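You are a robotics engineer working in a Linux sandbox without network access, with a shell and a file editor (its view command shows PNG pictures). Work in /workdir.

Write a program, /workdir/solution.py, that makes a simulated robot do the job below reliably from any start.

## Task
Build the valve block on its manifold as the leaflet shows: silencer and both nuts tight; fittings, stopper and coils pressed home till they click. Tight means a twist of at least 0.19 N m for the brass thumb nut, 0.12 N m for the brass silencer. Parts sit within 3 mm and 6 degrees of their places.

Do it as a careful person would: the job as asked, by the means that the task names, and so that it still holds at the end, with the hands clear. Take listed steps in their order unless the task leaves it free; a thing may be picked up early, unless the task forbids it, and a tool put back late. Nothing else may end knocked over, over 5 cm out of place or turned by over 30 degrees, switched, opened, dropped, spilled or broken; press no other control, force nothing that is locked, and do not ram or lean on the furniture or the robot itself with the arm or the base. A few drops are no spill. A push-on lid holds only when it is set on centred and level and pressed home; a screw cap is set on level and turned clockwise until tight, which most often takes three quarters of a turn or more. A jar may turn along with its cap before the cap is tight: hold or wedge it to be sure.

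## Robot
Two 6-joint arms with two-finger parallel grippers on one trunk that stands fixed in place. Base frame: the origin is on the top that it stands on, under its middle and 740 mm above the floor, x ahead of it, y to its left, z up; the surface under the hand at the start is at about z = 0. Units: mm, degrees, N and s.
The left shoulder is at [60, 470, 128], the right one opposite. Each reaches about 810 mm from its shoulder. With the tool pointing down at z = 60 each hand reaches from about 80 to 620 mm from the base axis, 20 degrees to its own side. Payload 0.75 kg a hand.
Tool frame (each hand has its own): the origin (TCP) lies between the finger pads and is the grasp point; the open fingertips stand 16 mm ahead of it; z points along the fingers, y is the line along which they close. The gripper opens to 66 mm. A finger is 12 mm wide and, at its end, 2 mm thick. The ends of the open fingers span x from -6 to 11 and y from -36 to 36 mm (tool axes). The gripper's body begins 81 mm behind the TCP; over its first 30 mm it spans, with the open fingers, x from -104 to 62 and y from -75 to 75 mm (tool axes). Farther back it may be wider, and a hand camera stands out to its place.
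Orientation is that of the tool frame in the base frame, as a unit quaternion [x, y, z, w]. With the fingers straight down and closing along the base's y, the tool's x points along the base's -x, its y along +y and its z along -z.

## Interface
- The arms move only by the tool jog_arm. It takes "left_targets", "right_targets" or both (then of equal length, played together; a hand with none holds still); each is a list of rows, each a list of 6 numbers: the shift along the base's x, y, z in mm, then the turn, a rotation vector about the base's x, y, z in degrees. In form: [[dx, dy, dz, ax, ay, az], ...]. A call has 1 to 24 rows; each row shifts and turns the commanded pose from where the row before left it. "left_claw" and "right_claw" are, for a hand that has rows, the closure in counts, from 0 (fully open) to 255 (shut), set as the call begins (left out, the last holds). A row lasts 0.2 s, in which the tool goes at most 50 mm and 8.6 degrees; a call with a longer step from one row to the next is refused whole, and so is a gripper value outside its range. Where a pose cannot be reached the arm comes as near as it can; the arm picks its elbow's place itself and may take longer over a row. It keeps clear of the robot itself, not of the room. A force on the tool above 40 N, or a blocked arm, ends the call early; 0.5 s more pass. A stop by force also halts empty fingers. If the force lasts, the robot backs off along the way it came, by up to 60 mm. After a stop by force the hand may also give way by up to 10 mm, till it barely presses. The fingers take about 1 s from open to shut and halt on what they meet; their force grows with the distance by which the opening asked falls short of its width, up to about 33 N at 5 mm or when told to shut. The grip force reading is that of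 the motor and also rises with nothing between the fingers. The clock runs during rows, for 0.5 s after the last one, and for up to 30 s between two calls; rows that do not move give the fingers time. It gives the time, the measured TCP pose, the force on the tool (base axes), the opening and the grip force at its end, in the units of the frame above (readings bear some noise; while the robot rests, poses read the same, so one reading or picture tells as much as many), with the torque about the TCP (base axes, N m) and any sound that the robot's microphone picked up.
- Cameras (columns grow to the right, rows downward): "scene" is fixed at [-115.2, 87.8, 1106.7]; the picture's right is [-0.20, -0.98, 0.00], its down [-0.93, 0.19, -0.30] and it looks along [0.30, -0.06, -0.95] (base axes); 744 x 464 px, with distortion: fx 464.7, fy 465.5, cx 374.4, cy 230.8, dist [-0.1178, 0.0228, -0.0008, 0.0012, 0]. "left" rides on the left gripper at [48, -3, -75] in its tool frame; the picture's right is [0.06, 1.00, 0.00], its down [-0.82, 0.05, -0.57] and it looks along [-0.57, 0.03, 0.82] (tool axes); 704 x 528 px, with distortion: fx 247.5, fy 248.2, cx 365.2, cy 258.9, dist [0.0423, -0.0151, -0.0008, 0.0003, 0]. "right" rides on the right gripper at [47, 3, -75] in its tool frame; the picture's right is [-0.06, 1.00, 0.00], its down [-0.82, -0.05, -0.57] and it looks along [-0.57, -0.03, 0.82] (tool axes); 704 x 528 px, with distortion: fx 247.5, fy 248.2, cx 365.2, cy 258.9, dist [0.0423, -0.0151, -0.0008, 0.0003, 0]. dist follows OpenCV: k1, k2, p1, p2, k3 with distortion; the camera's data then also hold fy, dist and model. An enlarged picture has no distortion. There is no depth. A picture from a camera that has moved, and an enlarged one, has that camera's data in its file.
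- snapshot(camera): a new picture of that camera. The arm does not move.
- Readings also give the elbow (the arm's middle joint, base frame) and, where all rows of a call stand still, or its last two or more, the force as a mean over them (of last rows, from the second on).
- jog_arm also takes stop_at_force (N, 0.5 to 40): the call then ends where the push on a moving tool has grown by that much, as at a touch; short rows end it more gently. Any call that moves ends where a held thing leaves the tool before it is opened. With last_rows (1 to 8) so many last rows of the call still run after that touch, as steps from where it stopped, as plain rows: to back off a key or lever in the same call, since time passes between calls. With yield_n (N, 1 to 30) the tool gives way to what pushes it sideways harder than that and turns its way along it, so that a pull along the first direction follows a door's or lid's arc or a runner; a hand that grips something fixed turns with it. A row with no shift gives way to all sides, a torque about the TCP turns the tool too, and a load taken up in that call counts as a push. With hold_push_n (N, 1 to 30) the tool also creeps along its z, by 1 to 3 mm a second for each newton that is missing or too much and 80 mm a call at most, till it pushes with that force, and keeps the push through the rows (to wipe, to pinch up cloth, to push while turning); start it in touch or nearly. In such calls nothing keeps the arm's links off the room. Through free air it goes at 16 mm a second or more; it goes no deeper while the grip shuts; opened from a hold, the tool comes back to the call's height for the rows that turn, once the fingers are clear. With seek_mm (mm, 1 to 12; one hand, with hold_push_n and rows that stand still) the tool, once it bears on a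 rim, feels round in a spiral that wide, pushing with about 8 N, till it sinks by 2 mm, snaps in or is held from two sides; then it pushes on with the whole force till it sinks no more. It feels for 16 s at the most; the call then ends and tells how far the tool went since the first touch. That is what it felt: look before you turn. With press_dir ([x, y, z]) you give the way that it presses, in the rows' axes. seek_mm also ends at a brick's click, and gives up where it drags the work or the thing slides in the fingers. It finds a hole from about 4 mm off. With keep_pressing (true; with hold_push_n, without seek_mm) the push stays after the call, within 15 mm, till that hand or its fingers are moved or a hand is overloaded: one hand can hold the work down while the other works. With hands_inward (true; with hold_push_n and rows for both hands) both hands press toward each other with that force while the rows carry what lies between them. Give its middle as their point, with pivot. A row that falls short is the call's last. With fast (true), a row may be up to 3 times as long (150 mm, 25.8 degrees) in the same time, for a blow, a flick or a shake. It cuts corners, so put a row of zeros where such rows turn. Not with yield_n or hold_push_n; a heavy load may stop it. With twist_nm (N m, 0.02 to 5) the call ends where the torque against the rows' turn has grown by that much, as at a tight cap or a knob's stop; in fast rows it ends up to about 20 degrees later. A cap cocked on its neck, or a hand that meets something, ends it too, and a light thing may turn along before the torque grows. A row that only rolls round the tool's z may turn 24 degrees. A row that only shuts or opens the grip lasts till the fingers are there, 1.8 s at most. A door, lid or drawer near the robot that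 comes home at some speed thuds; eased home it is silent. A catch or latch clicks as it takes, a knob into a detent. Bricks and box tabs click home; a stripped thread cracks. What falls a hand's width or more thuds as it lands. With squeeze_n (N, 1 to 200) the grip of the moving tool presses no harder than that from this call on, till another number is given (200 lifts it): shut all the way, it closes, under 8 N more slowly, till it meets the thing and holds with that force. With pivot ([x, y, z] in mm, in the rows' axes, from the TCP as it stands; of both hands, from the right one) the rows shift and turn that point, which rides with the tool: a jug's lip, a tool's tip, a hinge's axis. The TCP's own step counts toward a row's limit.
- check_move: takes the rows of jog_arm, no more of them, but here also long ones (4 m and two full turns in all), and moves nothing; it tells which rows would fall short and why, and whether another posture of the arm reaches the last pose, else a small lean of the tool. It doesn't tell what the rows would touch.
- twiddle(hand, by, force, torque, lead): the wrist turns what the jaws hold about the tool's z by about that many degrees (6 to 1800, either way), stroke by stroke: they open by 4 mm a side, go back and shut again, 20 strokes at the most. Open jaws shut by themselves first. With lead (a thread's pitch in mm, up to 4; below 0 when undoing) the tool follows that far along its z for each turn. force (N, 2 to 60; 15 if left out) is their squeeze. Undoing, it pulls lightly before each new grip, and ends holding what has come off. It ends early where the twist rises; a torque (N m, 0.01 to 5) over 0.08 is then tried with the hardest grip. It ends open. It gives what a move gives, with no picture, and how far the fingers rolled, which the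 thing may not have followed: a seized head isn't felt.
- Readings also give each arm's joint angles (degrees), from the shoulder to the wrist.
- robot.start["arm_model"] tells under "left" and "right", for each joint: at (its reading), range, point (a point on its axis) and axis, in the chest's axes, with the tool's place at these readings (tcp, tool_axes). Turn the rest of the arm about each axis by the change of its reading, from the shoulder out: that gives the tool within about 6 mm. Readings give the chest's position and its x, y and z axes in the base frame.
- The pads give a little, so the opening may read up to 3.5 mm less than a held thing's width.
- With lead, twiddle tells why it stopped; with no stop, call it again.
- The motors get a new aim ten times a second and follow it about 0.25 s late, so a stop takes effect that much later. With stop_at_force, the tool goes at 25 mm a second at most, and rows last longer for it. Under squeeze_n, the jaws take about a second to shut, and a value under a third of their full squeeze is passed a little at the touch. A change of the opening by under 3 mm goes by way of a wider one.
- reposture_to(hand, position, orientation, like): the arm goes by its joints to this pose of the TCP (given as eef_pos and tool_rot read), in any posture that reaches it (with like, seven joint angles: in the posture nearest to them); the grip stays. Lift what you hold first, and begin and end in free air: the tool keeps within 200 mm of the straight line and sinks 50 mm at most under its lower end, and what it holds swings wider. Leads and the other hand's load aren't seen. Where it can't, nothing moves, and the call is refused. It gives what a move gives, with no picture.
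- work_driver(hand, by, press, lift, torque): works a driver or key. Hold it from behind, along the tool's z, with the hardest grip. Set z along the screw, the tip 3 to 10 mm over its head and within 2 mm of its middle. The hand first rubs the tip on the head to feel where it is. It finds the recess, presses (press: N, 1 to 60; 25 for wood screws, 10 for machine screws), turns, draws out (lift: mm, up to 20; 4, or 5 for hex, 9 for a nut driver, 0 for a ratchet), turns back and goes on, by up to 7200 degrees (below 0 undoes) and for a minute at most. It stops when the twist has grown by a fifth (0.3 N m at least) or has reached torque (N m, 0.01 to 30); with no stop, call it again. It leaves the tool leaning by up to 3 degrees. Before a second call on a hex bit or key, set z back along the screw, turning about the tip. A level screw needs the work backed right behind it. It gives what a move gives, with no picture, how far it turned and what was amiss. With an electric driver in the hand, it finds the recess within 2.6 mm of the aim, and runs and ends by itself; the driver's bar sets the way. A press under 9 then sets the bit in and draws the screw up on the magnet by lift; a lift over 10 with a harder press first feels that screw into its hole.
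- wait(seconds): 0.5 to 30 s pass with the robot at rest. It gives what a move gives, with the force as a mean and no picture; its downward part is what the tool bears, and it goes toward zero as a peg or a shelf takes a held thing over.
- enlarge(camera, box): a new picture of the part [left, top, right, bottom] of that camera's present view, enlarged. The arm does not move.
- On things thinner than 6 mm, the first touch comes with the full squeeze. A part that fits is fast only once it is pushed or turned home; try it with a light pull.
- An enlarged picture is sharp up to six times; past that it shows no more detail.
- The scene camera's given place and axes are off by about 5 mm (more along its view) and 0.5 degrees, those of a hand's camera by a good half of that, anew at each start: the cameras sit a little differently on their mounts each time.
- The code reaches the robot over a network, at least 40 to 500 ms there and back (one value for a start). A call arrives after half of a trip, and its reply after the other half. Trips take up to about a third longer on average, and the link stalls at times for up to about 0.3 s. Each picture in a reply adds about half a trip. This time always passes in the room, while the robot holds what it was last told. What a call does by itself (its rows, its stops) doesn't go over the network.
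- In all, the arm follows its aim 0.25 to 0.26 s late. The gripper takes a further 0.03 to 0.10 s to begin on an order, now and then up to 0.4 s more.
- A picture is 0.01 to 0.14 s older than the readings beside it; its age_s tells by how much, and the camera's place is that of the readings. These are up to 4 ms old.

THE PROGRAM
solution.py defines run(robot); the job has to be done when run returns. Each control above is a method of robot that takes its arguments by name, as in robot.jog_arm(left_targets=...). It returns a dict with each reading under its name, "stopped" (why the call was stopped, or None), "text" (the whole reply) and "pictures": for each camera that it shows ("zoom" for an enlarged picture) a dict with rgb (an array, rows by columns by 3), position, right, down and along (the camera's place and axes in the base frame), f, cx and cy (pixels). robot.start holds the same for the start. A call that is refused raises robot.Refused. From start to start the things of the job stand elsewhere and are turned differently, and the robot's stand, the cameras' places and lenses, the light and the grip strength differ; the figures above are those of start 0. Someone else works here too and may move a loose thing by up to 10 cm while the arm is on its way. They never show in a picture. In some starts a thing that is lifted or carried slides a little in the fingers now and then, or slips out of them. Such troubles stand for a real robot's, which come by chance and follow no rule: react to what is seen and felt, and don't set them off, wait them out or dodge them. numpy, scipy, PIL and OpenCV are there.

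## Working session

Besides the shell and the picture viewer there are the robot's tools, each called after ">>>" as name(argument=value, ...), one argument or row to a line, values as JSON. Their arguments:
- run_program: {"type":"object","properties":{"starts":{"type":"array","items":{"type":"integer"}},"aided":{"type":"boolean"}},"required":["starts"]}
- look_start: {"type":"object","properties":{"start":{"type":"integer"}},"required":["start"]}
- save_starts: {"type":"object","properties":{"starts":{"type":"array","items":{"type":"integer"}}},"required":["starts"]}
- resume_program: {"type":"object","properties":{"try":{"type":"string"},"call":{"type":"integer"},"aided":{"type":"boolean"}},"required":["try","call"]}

Start 0 reads:
time: 0.0
left_eef_pos: [321.7, 146.5, 245.7]
left_tool_rot: [0.003, 1.0, 0.008, -0.006]
left_wrist_force: [-0.6, 0.3, -0.5]
left_ft_torque: [0.02, 0.02, 0.0]
left_opening: 66.1
left_grip_force: 0.0
left_joint angles: [51.0, 12.4, 0.0, 70.5, 0.0, 98.3, 50.7]
left_elbow: [138.0, 373.2, 409.4]
right_eef_pos: [341.8, -83.4, 244.8]
right_tool_rot: [-0.004, 1.0, -0.009, -0.006]
right_wrist_force: [0.2, 0.5, -0.2]
right_ft_torque: [-0.05, 0.02, 0.02]
right_opening: 65.9
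right_grip_force: 0.1
right_joint angles: [53.9, 28.0, 0.0, 46.6, 0.0, 106.7, 53.3]
right_elbow: [173.5, -313.7, 364.3]
chest position: [0.0, -0.2, 128.0]
chest axes: [[1.0, 0.0, 0.0], [0.0, 1.0, 0.0], [0.0, 0.0, 1.0]]
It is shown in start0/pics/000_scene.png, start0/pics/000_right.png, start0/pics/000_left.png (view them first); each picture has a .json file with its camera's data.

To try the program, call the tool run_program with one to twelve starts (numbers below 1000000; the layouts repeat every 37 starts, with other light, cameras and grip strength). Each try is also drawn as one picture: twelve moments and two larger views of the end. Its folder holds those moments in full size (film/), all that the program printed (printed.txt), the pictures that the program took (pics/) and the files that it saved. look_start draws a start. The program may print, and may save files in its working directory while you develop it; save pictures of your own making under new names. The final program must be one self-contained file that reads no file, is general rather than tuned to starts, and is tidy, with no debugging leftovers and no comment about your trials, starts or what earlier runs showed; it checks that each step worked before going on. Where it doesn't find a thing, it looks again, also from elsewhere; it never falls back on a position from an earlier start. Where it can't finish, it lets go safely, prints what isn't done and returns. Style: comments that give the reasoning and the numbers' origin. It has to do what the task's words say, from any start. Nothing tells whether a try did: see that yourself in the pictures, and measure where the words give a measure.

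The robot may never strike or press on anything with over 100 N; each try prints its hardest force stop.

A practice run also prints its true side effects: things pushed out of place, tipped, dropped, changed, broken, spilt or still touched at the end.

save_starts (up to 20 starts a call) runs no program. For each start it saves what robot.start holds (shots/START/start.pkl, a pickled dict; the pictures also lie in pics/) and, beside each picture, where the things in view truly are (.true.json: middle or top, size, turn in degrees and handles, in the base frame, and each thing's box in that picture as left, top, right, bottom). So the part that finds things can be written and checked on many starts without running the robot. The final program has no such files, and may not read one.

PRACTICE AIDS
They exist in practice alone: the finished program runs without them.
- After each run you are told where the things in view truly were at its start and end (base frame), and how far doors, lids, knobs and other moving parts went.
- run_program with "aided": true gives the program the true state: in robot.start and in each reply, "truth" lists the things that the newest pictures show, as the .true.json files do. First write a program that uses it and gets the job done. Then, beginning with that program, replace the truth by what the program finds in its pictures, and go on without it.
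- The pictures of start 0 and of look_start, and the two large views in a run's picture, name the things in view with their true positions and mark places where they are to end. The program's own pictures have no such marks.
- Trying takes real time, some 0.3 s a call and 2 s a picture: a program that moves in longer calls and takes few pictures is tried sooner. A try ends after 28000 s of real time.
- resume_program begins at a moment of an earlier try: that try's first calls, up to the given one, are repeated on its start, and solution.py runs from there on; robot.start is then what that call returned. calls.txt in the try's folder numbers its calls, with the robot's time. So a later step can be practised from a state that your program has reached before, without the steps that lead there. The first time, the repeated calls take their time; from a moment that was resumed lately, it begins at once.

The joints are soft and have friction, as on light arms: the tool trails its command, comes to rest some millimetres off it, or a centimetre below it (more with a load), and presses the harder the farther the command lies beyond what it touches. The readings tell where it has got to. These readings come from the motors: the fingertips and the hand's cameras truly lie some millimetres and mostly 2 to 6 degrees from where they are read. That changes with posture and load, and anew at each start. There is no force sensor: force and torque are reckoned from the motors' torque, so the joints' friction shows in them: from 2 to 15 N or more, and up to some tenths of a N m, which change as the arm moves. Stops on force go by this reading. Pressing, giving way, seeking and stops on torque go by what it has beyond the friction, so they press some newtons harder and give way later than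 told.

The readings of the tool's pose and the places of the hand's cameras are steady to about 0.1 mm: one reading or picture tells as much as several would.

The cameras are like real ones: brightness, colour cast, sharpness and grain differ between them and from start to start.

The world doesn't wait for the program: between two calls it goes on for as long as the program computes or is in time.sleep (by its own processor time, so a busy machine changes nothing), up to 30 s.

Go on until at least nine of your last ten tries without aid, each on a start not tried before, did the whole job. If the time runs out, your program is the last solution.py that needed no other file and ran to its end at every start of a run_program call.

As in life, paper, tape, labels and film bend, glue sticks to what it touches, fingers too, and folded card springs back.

```bash
cd /workdir && ls -laR . | head -60 && nproc && free -g && python3 -c "import sys, numpy, scipy, cv2, PIL; print(sys.version, numpy.__version__, scipy.__version__, cv2.__version__, PIL.__version__)"; pip list 2>/dev/null
```

```text
.:
total 16
drwxr-xr-x  4 agent agent 4096 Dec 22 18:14 .
drwxr-xr-x 22 root  root  4096 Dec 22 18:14 ..
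drwxr-xr-x  2 agent agent 4096 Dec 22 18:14 pics
drwxr-xr-x  3 agent agent 4096 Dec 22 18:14 start0

./pics:
total 8
drwxr-xr-x 2 agent agent 4096 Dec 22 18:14 .
drwxr-xr-x 4 agent agent 4096 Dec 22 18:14 ..

./start0:
total 12
drwxr-xr-x 3 agent agent 4096 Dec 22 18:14 .
drwxr-xr-x 4 agent agent 4096 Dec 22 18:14 ..
drwxr-xr-x 2 agent agent 4096 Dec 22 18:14 pics

./start0/pics:
total 1332
drwxr-xr-x 2 agent agent   4096 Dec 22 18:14 .
drwxr-xr-x 3 agent agent   4096 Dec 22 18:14 ..
-rw-r--r-- 1 agent agent    272 Jan  1  1970 000_left.json
-rw-r--r-- 1 agent agent 471345 Jan  1  1970 000_left.png
-rw-r--r-- 1 agent agent    276 Jan  1  1970 000_right.json
-rw-r--r-- 1 agent agent 435307 Jan  1  1970 000_right.png
-rw-r--r-- 1 agent agent    276 Jan  1  1970 000_scene.json
-rw-r--r-- 1 agent agent 426002 Jan  1  1970 000_scene.png
2
               total        used        free      shared  buff/cache   available
Mem:               3           0           3           0           0           3
Swap:              0           0           0
3.13.15 (main, Aug  5 2026, 12:25:43) [GCC 15.3.0] 2.3.5 1.16.1 4.12.0 12.3.0
```

View /workdir/start0/pics/000_scene.png

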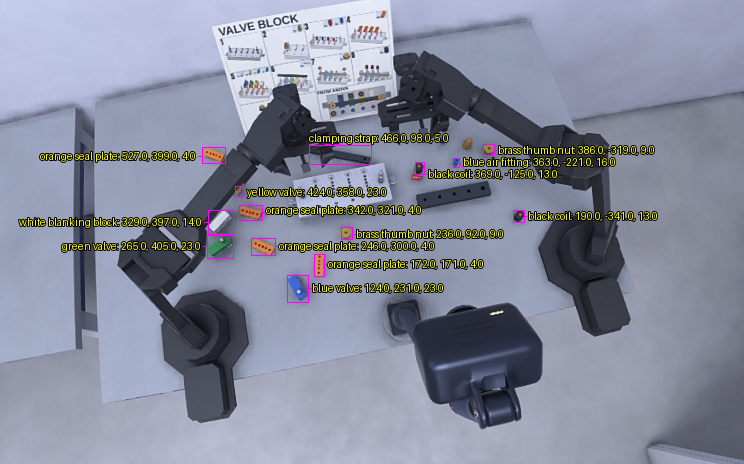

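View /workdir/start0/pics/000_right.png

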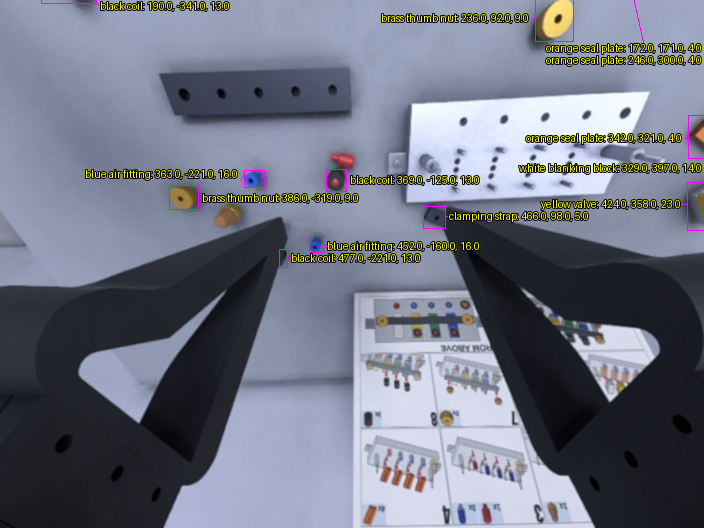

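View /workdir/start0/pics/000_left.png

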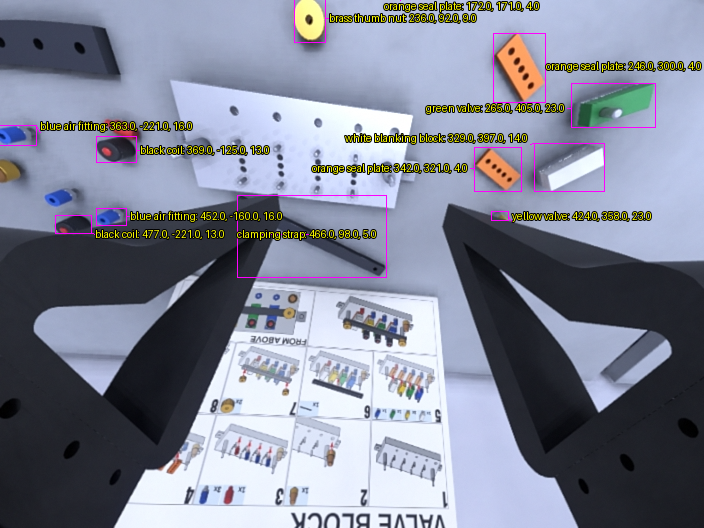

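>>> save_starts(
  starts=[0,1,2,3,4,5,6,7,8,9,10,11,12,13,14,15,16,17,18,19],
)

```text
shots/0: start.pkl, pics/000_scene.true.json, pics/000_right.true.json, pics/000_left.true.json
shots/1: start.pkl, pics/000_scene.true.json, pics/000_right.true.json, pics/000_left.true.json
shots/2: start.pkl, pics/000_scene.true.json, pics/000_right.true.json, pics/000_left.true.json
shots/3: start.pkl, pics/000_scene.true.json, pics/000_right.true.json, pics/000_left.true.json
shots/4: start.pkl, pics/000_scene.true.json, pics/000_right.true.json, pics/000_left.true.json
shots/5: start.pkl, pics/000_scene.true.json, pics/000_right.true.json, pics/000_left.true.json
shots/6: start.pkl, pics/000_scene.true.json, pics/000_right.true.json, pics/000_left.true.json
shots/7: start.pkl, pics/000_scene.true.json, pics/000_right.true.json, pics/000_left.true.json
shots/8: start.pkl, pics/000_scene.true.json, pics/000_right.true.json, pics/000_left.true.json
shots/9: start.pkl, pics/000_scene.true.json, pics/000_right.true.json, pics/000_left.true.json
shots/10: start.pkl, pics/000_scene.true.json, pics/000_right.true.json, pics/000_left.true.json
shots/11: start.pkl, pics/000_scene.true.json, pics/000_right.true.json, pics/000_left.true.json
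shots/12: start.pkl, pics/000_scene.true.json, pics/000_right.true.json, pics/000_left.true.json
shots/13: start.pkl, pics/000_scene.true.json, pics/000_right.true.json, pics/000_left.true.json
shots/14: start.pkl, pics/000_scene.true.json, pics/000_right.true.json, pics/000_left.true.json
shots/15: start.pkl, pics/000_scene.true.json, pics/000_right.true.json, pics/000_left.true.json
shots/16: start.pkl, pics/000_scene.true.json, pics/000_right.true.json, pics/000_left.true.json
shots/17: start.pkl, pics/000_scene.true.json, pics/000_right.true.json, pics/000_left.true.json
shots/18: start.pkl, pics/000_scene.true.json, pics/000_right.true.json, pics/000_left.true.json
shots/19: start.pkl, pics/000_scene.true.json, pics/000_right.true.json, pics/000_left.true.json
```

```bash
cd /workdir && cat start0/pics/*.json; ls -R shots | head -30
```

```text
{"position": [275.2, 142.4, 321.5], "right": [-0.0554, 0.9983, 0.017], "down": [0.8245, 0.0361, 0.5648], "along": [0.5633, 0.0453, -0.825], "f": 247.5, "cx": 365.2, "cy": 258.9, "fy": 248.2, "dist": [0.0423, -0.0151, -0.0008, 0.0003, 0], "model": "radial", "age_s": 0.041}{"position": [294.1, -79.7, 321.0], "right": [0.0489, 0.9987, -0.0187], "down": [0.8244, -0.0297, 0.5652], "along": [0.5638, -0.0431, -0.8247], "f": 247.5, "cx": 365.2, "cy": 258.9, "fy": 248.2, "dist": [0.0423, -0.0151, -0.0008, 0.0003, 0], "model": "radial", "age_s": 0.016}{"position": [-115.2, 87.8, 1106.7], "right": [-0.2043, -0.9789, 0.0], "down": [-0.9331, 0.1947, -0.3023], "along": [0.2959, -0.0617, -0.9532], "f": 464.7, "cx": 374.4, "cy": 230.8, "fy": 465.5, "dist": [-0.1178, 0.0228, -0.0008, 0.0012, 0], "model": "radial", "age_s": 0.029}shots:
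0
1
10
11
12
13
14
15
16
17
18
19
2
3
4
5
6
7
8
9

shots/0:
pics
start.pkl

shots/0/pics:
000_left.json
000_left.png
000_left.true.json
```

```bash
cd /workdir && cat shots/0/pics/000_scene.true.json; echo; cat shots/0/pics/000_right.true.json; python3 -c "
import pickle
s=pickle.load(open('shots/0/start.pkl','rb'))
for k,v in s.items():
    if k=='pictures':
        for c,p in v.items(): print(c,{a:(b.shape if hasattr(b,'shape') else b) for a,b in p.items()})
    else: print(k,repr(v))
"
```

```text
{"time_s": 0.0, "things": [{"name": "orange seal plate", "centre": [342.0, 321.0, 4.0], "size": [22.0, 56.0, 8.0], "yaw": -27.0, "tilt": 0, "foot_top_z": [0.0, 8.0], "box": [239, 205, 262, 220]}, {"name": "orange seal plate", "centre": [527.0, 399.0, 4.0], "size": [22.0, 56.0, 8.0], "yaw": -33.0, "tilt": 0, "foot_top_z": [0.0, 8.0], "box": [202, 147, 225, 163]}, {"name": "orange seal plate", "centre": [172.0, 171.0, 4.0], "size": [22.0, 56.0, 8.0], "yaw": 77.0, "tilt": 0, "foot_top_z": [0.0, 8.0], "box": [314, 254, 324, 276]}, {"name": "orange seal plate", "centre": [246.0, 300.0, 4.0], "size": [22.0, 56.0, 8.0], "yaw": -36.0, "tilt": 0, "foot_top_z": [0.0, 8.0], "box": [251, 238, 275, 255]}, {"name": "blue valve", "centre": [124.0, 231.0, 23.0], "size": [22.0, 56.0, 46.0], "yaw": 111.0, "tilt": 0, "foot_top_z": [0.0, 46.0], "box": [287, 275, 308, 302]}, {"name": "green valve", "centre": [265.0, 405.0, 23.0], "size": [22.0, 56.0, 46.0], "yaw": -155.0, "tilt": 0, "foot_top_z": [0.0, 46.0], "box": [207, 235, 233, 258]}, {"name": "yellow valve", "centre": [424.0, 358.0, 23.0], "size": [22.0, 56.0, 46.0], "yaw": 132.0, "tilt": 0, "foot_top_z": [0.0, 46.0], "box": [235, 186, 243, 196]}, {"name": "white blanking block", "centre": [329.0, 397.0, 14.0], "size": [22.0, 56.0, 28.0],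 "yaw": -141.0, "tilt": 0, "foot_top_z": [0.0, 28.0], "box": [208, 210, 233, 234]}, {"name": "clamping strap", "centre": [466.0, 98.0, 5.0], "size": [228.0, 18.0, 10.0], "yaw": 66.0, "tilt": 0, "foot_top_z": [0.0, 10.0], "box": [309, 145, 371, 164]}, {"name": "black coil", "centre": [190.0, -341.0, 13.0], "size": [22.0, 22.0, 25.0], "yaw": 45.0, "tilt": 0, "foot_top_z": [0.0, 25.0], "box": [513, 210, 524, 222]}, {"name": "black coil", "centre": [477.0, -221.0, 13.0], "size": [22.0, 22.0, 25.0], "yaw": -146.0, "tilt": 0, "foot_top_z": [0.0, 25.0]}, {"name": "black coil", "centre": [369.0, -125.0, 13.0], "size": [22.0, 22.0, 25.0], "yaw": -56.0, "tilt": 0, "foot_top_z": [0.0, 25.0], "box": [415, 162, 424, 174]}, {"name": "brass thumb nut", "centre": [386.0, -319.0, 9.0], "size": [26.0, 26.0, 18.0], "yaw": -30.0, "tilt": 0, "foot_top_z": [0.0, 18.0], "box": [483, 144, 494, 155]}, {"name": "brass thumb nut", "centre": [236.0, 92.0, 9.0], "size": [26.0, 26.0, 18.0], "yaw": -50.0, "tilt": 0, "foot_top_z": [0.0, 18.0], "box": [341, 227, 352, 239]}, {"name": "blue air fitting", "centre": [363.0, -221.0, 16.0], "size": [16.0, 16.0, 32.0], "yaw": -173.0, "tilt": 0, "foot_top_z": [0.0, 32.0], "box": [453, 158, 459, 167]}, {"name": "blue air fitting", "centre": [452.0, -160.0, 16.0], "size": [16.0, 16.0, 32.0], "yaw": -175.0, "tilt": 0, "foot_top_z": [0.0, 32.0]}]}
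{"time_s": 0.0, "things": [{"name": "orange seal plate", "centre": [342.0, 321.0, 4.0], "size": [22.0, 56.0, 8.0], "yaw": -27.0, "tilt": 0, "foot_top_z": [0.0, 8.0], "box": [688, 115, 740, 158]}, {"name": "orange seal plate", "centre": [527.0, 399.0, 4.0], "size": [22.0, 56.0, 8.0], "yaw": -33.0, "tilt": 0, "foot_top_z": [0.0, 8.0]}, {"name": "orange seal plate", "centre": [172.0, 171.0, 4.0], "size": [22.0, 56.0, 8.0], "yaw": 77.0, "tilt": 0, "foot_top_z": [0.0, 8.0], "box": [628, -37, 658, -25]}, {"name": "orange seal plate", "centre": [246.0, 300.0, 4.0], "size": [22.0, 56.0, 8.0], "yaw": -36.0, "tilt": 0, "foot_top_z": [0.0, 8.0], "box": [717, 3, 751, 68]}, {"name": "blue valve", "centre": [124.0, 231.0, 23.0], "size": [22.0, 56.0, 46.0], "yaw": 111.0, "tilt": 0, "foot_top_z": [0.0, 46.0]}, {"name": "green valve", "centre": [265.0, 405.0, 23.0], "size": [22.0, 56.0, 46.0], "yaw": -155.0, "tilt": 0, "foot_top_z": [0.0, 46.0]}, {"name": "yellow valve", "centre": [424.0, 358.0, 23.0], "size": [22.0, 56.0, 46.0], "yaw": 132.0, "tilt": 0, "foot_top_z": [0.0, 46.0], "box": [687, 182, 743, 230]}, {"name": "white blanking block", "centre": [329.0, 397.0, 14.0], "size": [22.0, 56.0, 28.0], "yaw": -141.0, "tilt": 0, "foot_top_z": [0.0, 28.0], "box": [749, 128, 758, 149]}, {"name": "clamping strap", "centre": [466.0, 98.0, 5.0], "size": [228.0, 18.0, 10.0], "yaw": 66.0, "tilt": 0, "foot_top_z": [0.0, 10.0], "box": [423, 206, 445, 228]}, {"name": "black coil", "centre": [190.0, -341.0, 13.0], "size": [22.0, 22.0, 25.0], "yaw": 45.0, "tilt": 0, "foot_top_z": [0.0, 25.0], "box": [41, -36, 96, 3]}, {"name": "black coil", "centre": [477.0, -221.0, 13.0], "size": [22.0, 22.0, 25.0], "yaw": -146.0, "tilt": 0, "foot_top_z": [0.0, 25.0], "box": [279, 249, 287, 267]}, {"name": "black coil",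 "centre": [369.0, -125.0, 13.0], "size": [22.0, 22.0, 25.0], "yaw": -56.0, "tilt": 0, "foot_top_z": [0.0, 25.0], "box": [326, 169, 346, 191]}, {"name": "brass thumb nut", "centre": [386.0, -319.0, 9.0], "size": [26.0, 26.0, 18.0], "yaw": -30.0, "tilt": 0, "foot_top_z": [0.0, 18.0], "box": [169, 185, 198, 209]}, {"name": "brass thumb nut", "centre": [236.0, 92.0, 9.0], "size": [26.0, 26.0, 18.0], "yaw": -50.0, "tilt": 0, "foot_top_z": [0.0, 18.0], "box": [535, -1, 573, 41]}, {"name": "blue air fitting", "centre": [363.0, -221.0, 16.0], "size": [16.0, 16.0, 32.0], "yaw": -173.0, "tilt": 0, "foot_top_z": [0.0, 32.0], "box": [244, 170, 264, 187]}, {"name": "blue air fitting", "centre": [452.0, -160.0, 16.0], "size": [16.0, 16.0, 32.0], "yaw": -175.0, "tilt": 0, "foot_top_z": [0.0, 32.0], "box": [309, 235, 323, 252]}]}stopped None
text 'time: 0.0\nleft_eef_pos: [321.7, 146.5, 245.7]\nleft_tool_rot: [0.003, 1.0, 0.008, -0.006]\nleft_wrist_force: [-0.6, 0.3, -0.5]\nleft_ft_torque: [0.02, 0.02, 0.0]\nleft_opening: 66.1\nleft_grip_force: 0.0\nleft_joint angles: [51.0, 12.4, 0.0, 70.5, 0.0, 98.3, 50.7]\nleft_elbow: [138.0, 373.2, 409.4]\nright_eef_pos: [341.8, -83.4, 244.8]\nright_tool_rot: [-0.004, 1.0, -0.009, -0.006]\nright_wrist_force: [0.2, 0.5, -0.2]\nright_ft_torque: [-0.05, 0.02, 0.02]\nright_opening: 65.9\nright_grip_force: 0.1\nright_joint angles: [53.9, 28.0, 0.0, 46.6, 0.0, 106.7, 53.3]\nright_elbow: [173.5, -313.7, 364.3]\nchest position: [0.0, -0.2, 128.0]\nchest axes: [[1.0, 0.0, 0.0], [0.0, 1.0, 0.0], [0.0, 0.0, 1.0]]'
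time 0.0
left_eef_pos [321.7, 146.5, 245.7]
left_tool_rot [0.003, 1.0, 0.008, -0.006]
left_wrist_force [-0.6, 0.3, -0.5]
left_ft_torque [0.02, 0.02, 0.0]
left_opening 66.1
left_grip_force 0.0
left_joint angles [51.0, 12.4, 0.0, 70.5, 0.0, 98.3, 50.7]
left_elbow [138.0, 373.2, 409.4]
right_eef_pos [341.8, -83.4, 244.8]
right_tool_rot [-0.004, 1.0, -0.009, -0.006]
right_wrist_force [0.2, 0.5, -0.2]
right_ft_torque [-0.05, 0.02, 0.02]
right_opening 65.9
right_grip_force 0.1
right_joint angles [53.9, 28.0, 0.0, 46.6, 0.0, 106.7, 53.3]
right_elbow [173.5, -313.7, 364.3]
chest position [0.0, -0.2, 128.0]
chest axes [[1.0, 0.0, 0.0], [0.0, 1.0, 0.0], [0.0, 0.0, 1.0]]
scene {'position': (3,), 'right': (3,), 'down': (3,), 'along': (3,), 'f': 464.7, 'cx': 374.4, 'cy': 230.8, 'fy': 465.5, 'dist': (5,), 'model': 'radial', 'age_s': 0.029, 'rgb': (464, 744, 3)}
right {'position': (3,), 'right': (3,), 'down': (3,), 'along': (3,), 'f': 247.5, 'cx': 365.2, 'cy': 258.9, 'fy': 248.2, 'dist': (5,), 'model': 'radial', 'age_s': 0.016, 'rgb': (528, 704, 3)}
left {'position': (3,), 'right': (3,), 'down': (3,), 'along': (3,), 'f': 247.5, 'cx': 365.2, 'cy': 258.9, 'fy': 248.2, 'dist': (5,), 'model': 'radial', 'age_s': 0.041, 'rgb': (528, 704, 3)}
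arm_model {'left': {'at': [51.04, 12.39, 0.0, 70.51, 0.01, 98.33, 50.69], 'range': [[-175.0, 175.0], [-104.0, 70.0], [0.0, 0.0], [2.0, 178.0], [-175.0, 175.0], [-105.0, 126.0], [-175.0, 175.0]], 'point': [[60.0, 470.0, -48.0], [60.0, 470.0, 0.0], [60.0, 470.0, 0.0], [137.0, 374.7, 280.3], [261.8, 220.4, 305.0], [324.2, 143.2, 317.4], [322.8, 145.0, 212.6]], 'axis': [[0.0, 0.0, -1.0], [0.7776, 0.6287, 0.0], [0.0, 0.0, 0.0], [0.7776, 0.6287, 0.0], [-0.6239, 0.7717, -0.1236], [0.7776, 0.6287, -0.0002], [0.0137, -0.0165, 0.9998]], 'slides': [False, False, False, False, False, False, False], 'tcp': [321.6, 146.5, 117.7], 'tool_axes': [[-0.9999, 0.0052, 0.0129], [0.0054, 0.9999, 0.0165], [-0.0129, 0.0165, -0.9998]]}, 'right': {'at': [53.91, 28.04, 0.0, 46.59, 0.03, 106.65, 53.32], 'range': [[-175.0, 175.0], [-104.0, 70.0], [0.0, 0.0], [2.0, 178.0], [-175.0, 175.0], [-105.0, 126.0], [-175.0, 175.0]], 'point': [[60.0, -470.0, -48.0], [60.0, -470.0, 0.0], [60.0, -470.0, 0.0], [174.0, -313.6, 236.8], [287.6, -157.7, 289.9], [344.4, -79.8, 316.4], [343.0, -81.7, 211.7]], 'axis': [[0.0, 0.0, 1.0], [-0.8081, 0.589, 0.0], [0.0, 0.0, 0.0], [-0.8081, 0.589, 0.0], [0.568, 0.7792, 0.2651], [-0.8082, 0.5889, 0.0004], [-0.0135, -0.0178, -0.9998]], 'slides': [False, False, False, False, False, False, False], 'tcp': [341.8, -83.4, 116.7], 'tool_axes': [[-0.9999, -0.0095, 0.0129], [-0.0097, 0.9998, -0.0177], [-0.0127, -0.0178, -0.9998]]}}
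```

>>> save_starts(
  starts=[20,21,22,23,24,25,26,27,28,29,30,31,32,33,34,35,36],
)

```text
shots/20: start.pkl, pics/000_scene.true.json, pics/000_right.true.json, pics/000_left.true.json
shots/21: start.pkl, pics/000_scene.true.json, pics/000_right.true.json, pics/000_left.true.json
shots/22: start.pkl, pics/000_scene.true.json, pics/000_right.true.json, pics/000_left.true.json
shots/23: start.pkl, pics/000_scene.true.json, pics/000_right.true.json, pics/000_left.true.json
shots/24: start.pkl, pics/000_scene.true.json, pics/000_right.true.json, pics/000_left.true.json
shots/25: start.pkl, pics/000_scene.true.json, pics/000_right.true.json, pics/000_left.true.json
shots/26: start.pkl, pics/000_scene.true.json, pics/000_right.true.json, pics/000_left.true.json
shots/27: start.pkl, pics/000_scene.true.json, pics/000_right.true.json, pics/000_left.true.json
shots/28: start.pkl, pics/000_scene.true.json, pics/000_right.true.json, pics/000_left.true.json
shots/29: start.pkl, pics/000_scene.true.json, pics/000_right.true.json, pics/000_left.true.json
shots/30: start.pkl, pics/000_scene.true.json, pics/000_right.true.json, pics/000_left.true.json
shots/31: start.pkl, pics/000_scene.true.json, pics/000_right.true.json, pics/000_left.true.json
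shots/32: start.pkl, pics/000_scene.true.json, pics/000_right.true.json, pics/000_left.true.json
shots/33: start.pkl, pics/000_scene.true.json, pics/000_right.true.json, pics/000_left.true.json
shots/34: start.pkl, pics/000_scene.true.json, pics/000_right.true.json, pics/000_left.true.json
shots/35: start.pkl, pics/000_scene.true.json, pics/000_right.true.json, pics/000_left.true.json
shots/36: start.pkl, pics/000_scene.true.json, pics/000_right.true.json, pics/000_left.true.json
```

```bash
cd /workdir && cat > solution.py <<'E'
def run(robot):
    r = robot.enlarge(camera="scene", box=[210, 0, 400, 140])
    print(r["text"]); print({k:v for k,v in r["pictures"]["zoom"].items() if k!='rgb'}, r["pictures"]["zoom"]["rgb"].shape)
    for b in ([210,0,310,70],[300,0,400,70],[220,60,320,130],[305,55,405,125],[290,140,410,230],[410,130,530,220],[200,180,320,270]):
        r = robot.enlarge(camera="scene", box=b)
    r = robot.enlarge(camera="left", box=[160, 60, 440, 230])
    r = robot.enlarge(camera="right", box=[150, 50, 400, 270])
    print(r["text"]); print({k:v for k,v in r["pictures"]["zoom"].items() if k!='rgb'}, r["pictures"]["zoom"]["rgb"].shape)
    r = robot.jog_arm(left_targets=[[0,30,0,0,0,0]]*5,right_targets=[[0,-30,0,0,0,0]]*5)
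    print(r["text"]); print(r.keys(), r["pictures"].keys())
    r = robot.snapshot(camera="scene")
    print(r["text"]); print(r.keys(), r["pictures"].keys())
    for b in ([210,0,310,70],[300,0,400,70],[220,60,320,130],[305,55,405,125]):
        r = robot.enlarge(camera="scene", box=b)
    print(dir(robot))
E
python3 - <<'E'
from PIL import Image
ims=[Image.open(f'/workdir/shots/{i}/pics/000_scene.png') for i in range(1,7)]
W,H=ims[0].size
m=Image.new('RGB',(W*2,H*3))
for k,i in enumerate(ims): m.paste(i,((k%2)*W,(k//2)*H))
m.save('/tmp/m.png')
E
```

```text
(no output)
```

>>> run_program(
  starts=[0],
  aided=true,
)

```text
start 0: the program ran to its end; ended at 3 s after 16 calls; force stops 0; side effects: none; picture: runs/003_start0/film.png
truly, at the start (base frame, mm): orange seal plate middle [342.0, 321.0, 4.0], turned -27.0 degrees; orange seal plate middle [527.0, 399.0, 4.0], turned -33.0 degrees; orange seal plate middle [172.0, 171.0, 4.0], turned 77.0 degrees; orange seal plate middle [246.0, 300.0, 4.0], turned -36.0 degrees; blue valve middle [124.0, 231.0, 23.0], turned 111.0 degrees; green valve middle [265.0, 405.0, 23.0], turned -155.0 degrees; yellow valve middle [424.0, 358.0, 23.0], turned 132.0 degrees; white blanking block middle [329.0, 397.0, 14.0], turned -141.0 degrees; clamping strap middle [466.0, 98.0, 5.0], turned 66.0 degrees; black coil middle [190.0, -341.0, 13.0], turned 45.0 degrees; black coil middle [477.0, -221.0, 13.0], turned -146.0 degrees; black coil middle [369.0, -125.0, 13.0], turned -56.0 degrees; brass thumb nut middle [386.0, -319.0, 9.0], turned -30.0 degrees; brass thumb nut middle [236.0, 92.0, 9.0], turned -50.0 degrees; blue air fitting middle [363.0, -221.0, 16.0], turned -173.0 degrees;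 blue air fitting middle [452.0, -160.0, 16.0], turned -175.0 degrees
truly, at the end (base frame, mm): orange seal plate middle [342.0, 321.0, 4.0], turned -27.0 degrees; orange seal plate middle [172.0, 171.0, 4.0], turned 77.0 degrees; orange seal plate middle [246.0, 300.0, 4.0], turned -36.0 degrees; blue valve middle [124.0, 231.0, 23.0], turned 111.0 degrees; green valve middle [265.0, 405.0, 23.0], turned -155.0 degrees; yellow valve middle [424.0, 358.0, 23.0], turned 132.0 degrees; white blanking block middle [329.0, 397.0, 14.0], turned -141.0 degrees; clamping strap middle [466.0, 98.0, 5.0], turned 66.0 degrees; black coil middle [190.0, -341.0, 13.0], turned 45.0 degrees; black coil middle [477.0, -221.0, 13.0], turned -146.0 degrees; black coil middle [369.0, -125.0, 13.0], turned -56.0 degrees; brass thumb nut middle [386.0, -319.0, 9.0], turned -30.0 degrees; brass thumb nut middle [236.0, 92.0, 9.0], turned -50.0 degrees; blue air fitting middle [363.0, -221.0, 16.0], turned -173.0 degrees; blue air fitting middle [452.0, -160.0, 16.0], turned -175.0 degrees; blue air fitting middle [432.0, -206.0, 16.0], turned -110.0 degrees
3.08 times; it has an f, cx and cy of its own
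{'position': array([-115.2,   87.8, 1106.7]), 'right': array([-0.2043, -0.9789,  0.    ]), 'down': array([-0.9331,  0.1947, -0.3023]), 'along': array([ 0.2959, -0.0617, -0.9532]), 'f': 1431.7, 'cx': 596.9, 'cy': 742.1, 'age_s': 0.032} (462, 744, 3)
2.45 times; it has an f, cx and cy of its own
{'position': array([294.4, -79.4, 320.2]), 'right': array([ 0.0489,  0.9987, -0.0155]), 'down': array([ 0.8236, -0.0316,  0.5664]), 'along': array([ 0.5651, -0.0406, -0.8241]), 'f': 605.6, 'cx': 566.9, 'cy': 497.7, 'age_s': 0.022} (525, 704, 3)
time: 2.5
left_eef_pos: [322.3, 295.0, 248.1]
left_tool_rot: [0.001, 1.0, 0.004, -0.009]
left_wrist_force: [5.7, -3.9, 3.9]
left_ft_torque: [0.02, 0.01, 0.13]
left_opening: 66.1
left_grip_force: 0.1
left_joint angles: [33.7, -7.5, 0.0, 94.7, 0.1, 93.9, 33.5]
left_elbow: [76.4, 456.9, 434.7]
right_eef_pos: [342.9, -231.9, 246.1]
right_tool_rot: [-0.003, 1.0, -0.006, -0.009]
right_wrist_force: [6.2, 5.3, 4.0]
right_ft_torque: [-0.09, 0.01, -0.08]
right_opening: 65.9
right_grip_force: 0.0
right_joint angles: [40.1, 3.0, 0.0, 83.0, 0.1, 95.3, 39.7]
right_elbow: [117.7, -425.2, 424.0]
left joints allow a turn about the tool's z of: [200.0, -140.0]
right joints allow a turn about the tool's z of: [130.0, -210.0]
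chest position: [0.0, -0.2, 128.0]
chest axes: [[1.0, 0.0, 0.0], [0.0, 1.0, 0.0], [0.0, 0.0, 1.0]]
dict_keys(['stopped', 'text', 'time', 'left_eef_pos', 'left_tool_rot', 'left_wrist_force', 'left_ft_torque', 'left_opening', 'left_grip_force', 'left_joint angles', 'left_elbow', 'right_eef_pos', 'right_tool_rot', 'right_wrist_force', 'right_ft_torque', 'right_opening', 'right_grip_force', 'right_joint angles', 'right_elbow', "left joints allow a turn about the tool's z of", "right joints allow a turn about the tool's z of", 'chest position', 'chest axes', 'truth', 'pictures']) dict_keys([])
taken
dict_keys(['stopped', 'text', 'taken', 'truth', 'pictures']) dict_keys(['scene'])
['Refused', '__class__', '__delattr__', '__dict__', '__dir__', '__doc__', '__eq__', '__firstlineno__', '__format__', '__ge__', '__getattr__', '__getattribute__', '__getstate__', '__gt__', '__hash__', '__init__', '__init_subclass__', '__le__', '__lt__', '__module__', '__ne__', '__new__', '__reduce__', '__reduce_ex__', '__repr__', '__setattr__', '__sizeof__', '__static_attributes__', '__str__', '__subclasshook__', '__weakref__', '_answer', '_n', 'start']
```

View /tmp/m.png

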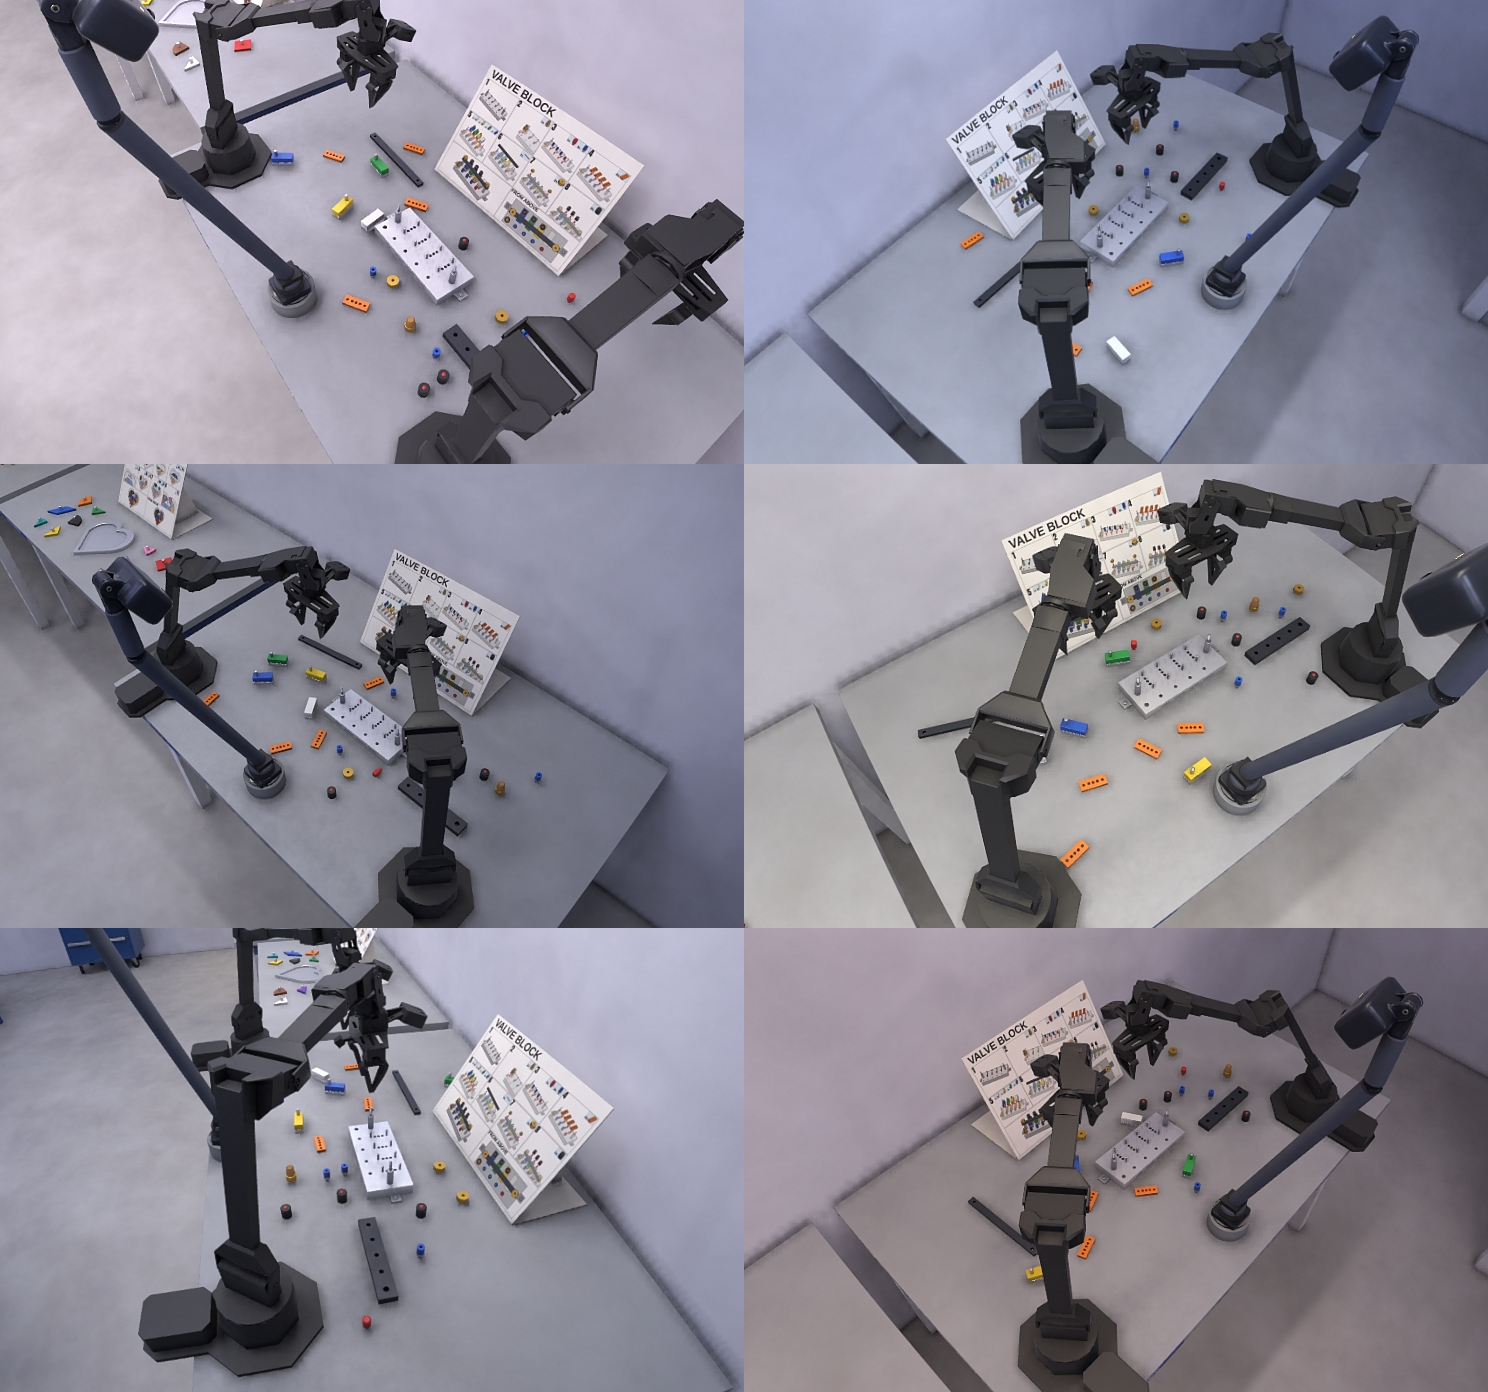

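```bash
cd /workdir && ls -R runs/003_start0 | head -80; cat runs/003_start0/calls.txt
```

```text
runs/003_start0:
calls.txt
film
film.png
pics
printed.txt
solution.py

runs/003_start0/film:
00_0s.png
01_0s.png
02_0s.png
03_3s.png
04_3s.png
05_3s.png
06_3s.png
07_3s.png
08_3s.png
09_3s.png
10_3s.png
11_3s.png

runs/003_start0/pics:
000_left.json
000_left.png
000_right.json
000_right.png
000_scene.json
000_scene.png
001_zoom.json
001_zoom.png
002_zoom.json
002_zoom.png
003_zoom.json
003_zoom.png
004_zoom.json
004_zoom.png
005_zoom.json
005_zoom.png
006_zoom.json
006_zoom.png
007_zoom.json
007_zoom.png
008_zoom.json
008_zoom.png
009_zoom.json
009_zoom.png
010_zoom.json
010_zoom.png
012_scene.json
012_scene.png
013_zoom.json
013_zoom.png
014_zoom.json
014_zoom.png
015_zoom.json
015_zoom.png
016_zoom.json
016_zoom.png
1 0.1 s enlarge
2 0.1 s enlarge
3 0.2 s enlarge
4 0.3 s enlarge
5 0.4 s enlarge
6 0.5 s enlarge
7 0.6 s enlarge
8 0.7 s enlarge
9 0.8 s enlarge
10 0.9 s enlarge
11 2.5 s jog_arm
12 2.5 s snapshot
13 2.6 s enlarge
14 2.7 s enlarge
15 2.8 s enlarge
16 2.9 s enlarge
```

View /workdir/runs/003_start0/film.png

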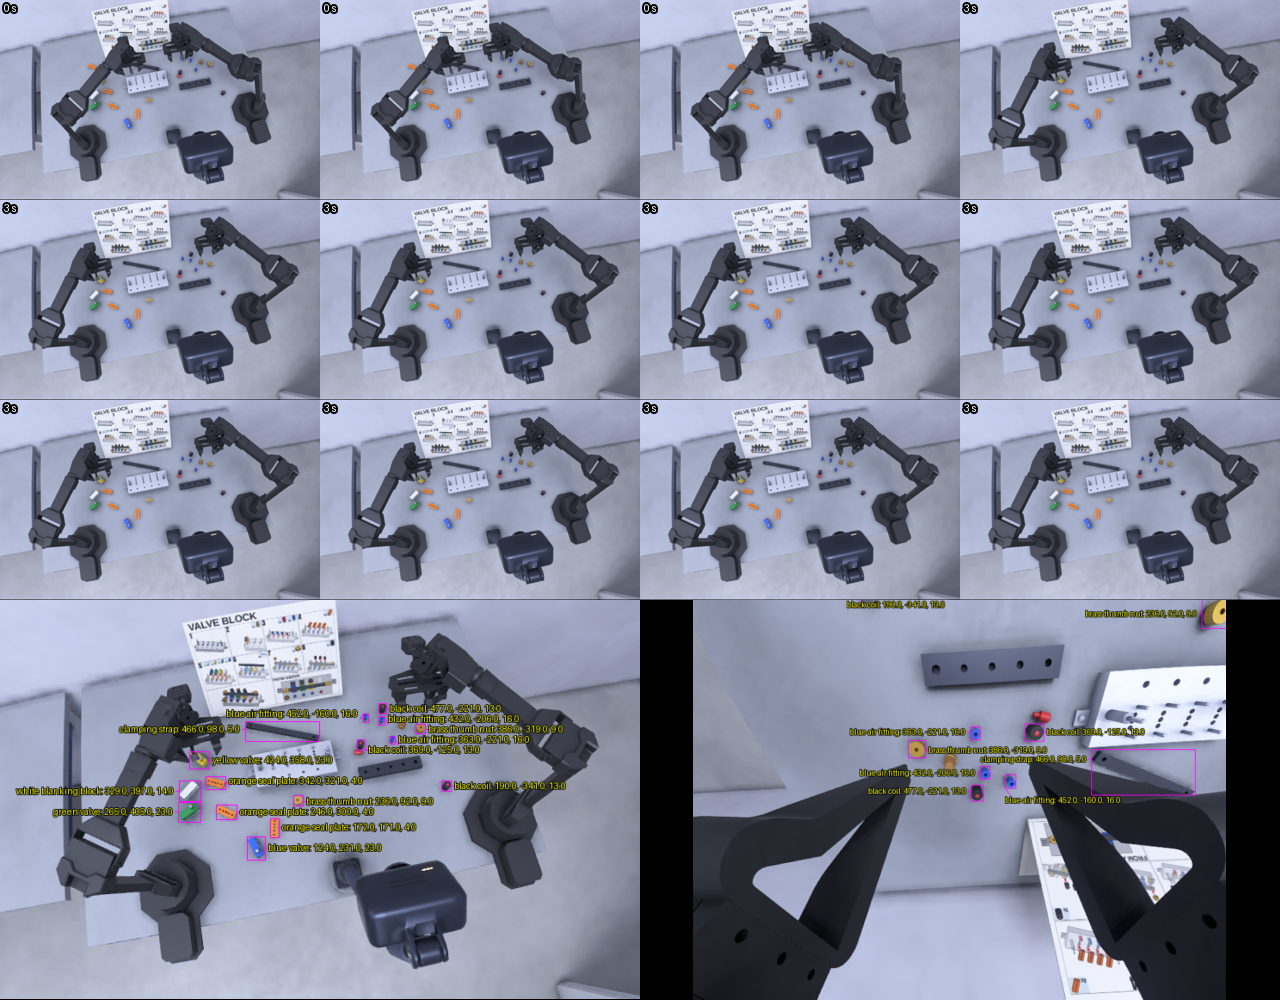

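```bash
cd /workdir && mkdir -p tools && cat > tools/mont.py <<'E'
import sys
from PIL import Image, ImageDraw
def mont(files,out,cols=2,scale=1.0,label=True):
    ims=[Image.open(f).convert('RGB') for f in files]
    ims=[i.resize((int(i.width*scale),int(i.height*scale)),Image.LANCZOS) for i in ims]
    W=max(i.width for i in ims);H=max(i.height for i in ims)
    rows=(len(ims)+cols-1)//cols
    m=Image.new('RGB',(W*cols,H*rows))
    d=ImageDraw.Draw(m)
    for k,i in enumerate(ims):
        m.paste(i,((k%cols)*W,(k//cols)*H))
        if label: d.text(((k%cols)*W+2,(k//cols)*H+2),files[k].split('/')[-1][:-4],fill=(255,0,255))
    m.save(out)
if __name__=='__main__':
    mont(sys.argv[4:],sys.argv[1],int(sys.argv[2]),float(sys.argv[3]))
E
P=runs/003_start0/pics; python3 tools/mont.py /tmp/m.png 2 1 $P/013_zoom.png $P/014_zoom.png $P/015_zoom.png $P/016_zoom.png;  python3 tools/mont.py /tmp/m2.png 2 1 $P/006_zoom.png $P/007_zoom.png $P/009_zoom.png $P/010_zoom.png
```

```text
(no output)
```

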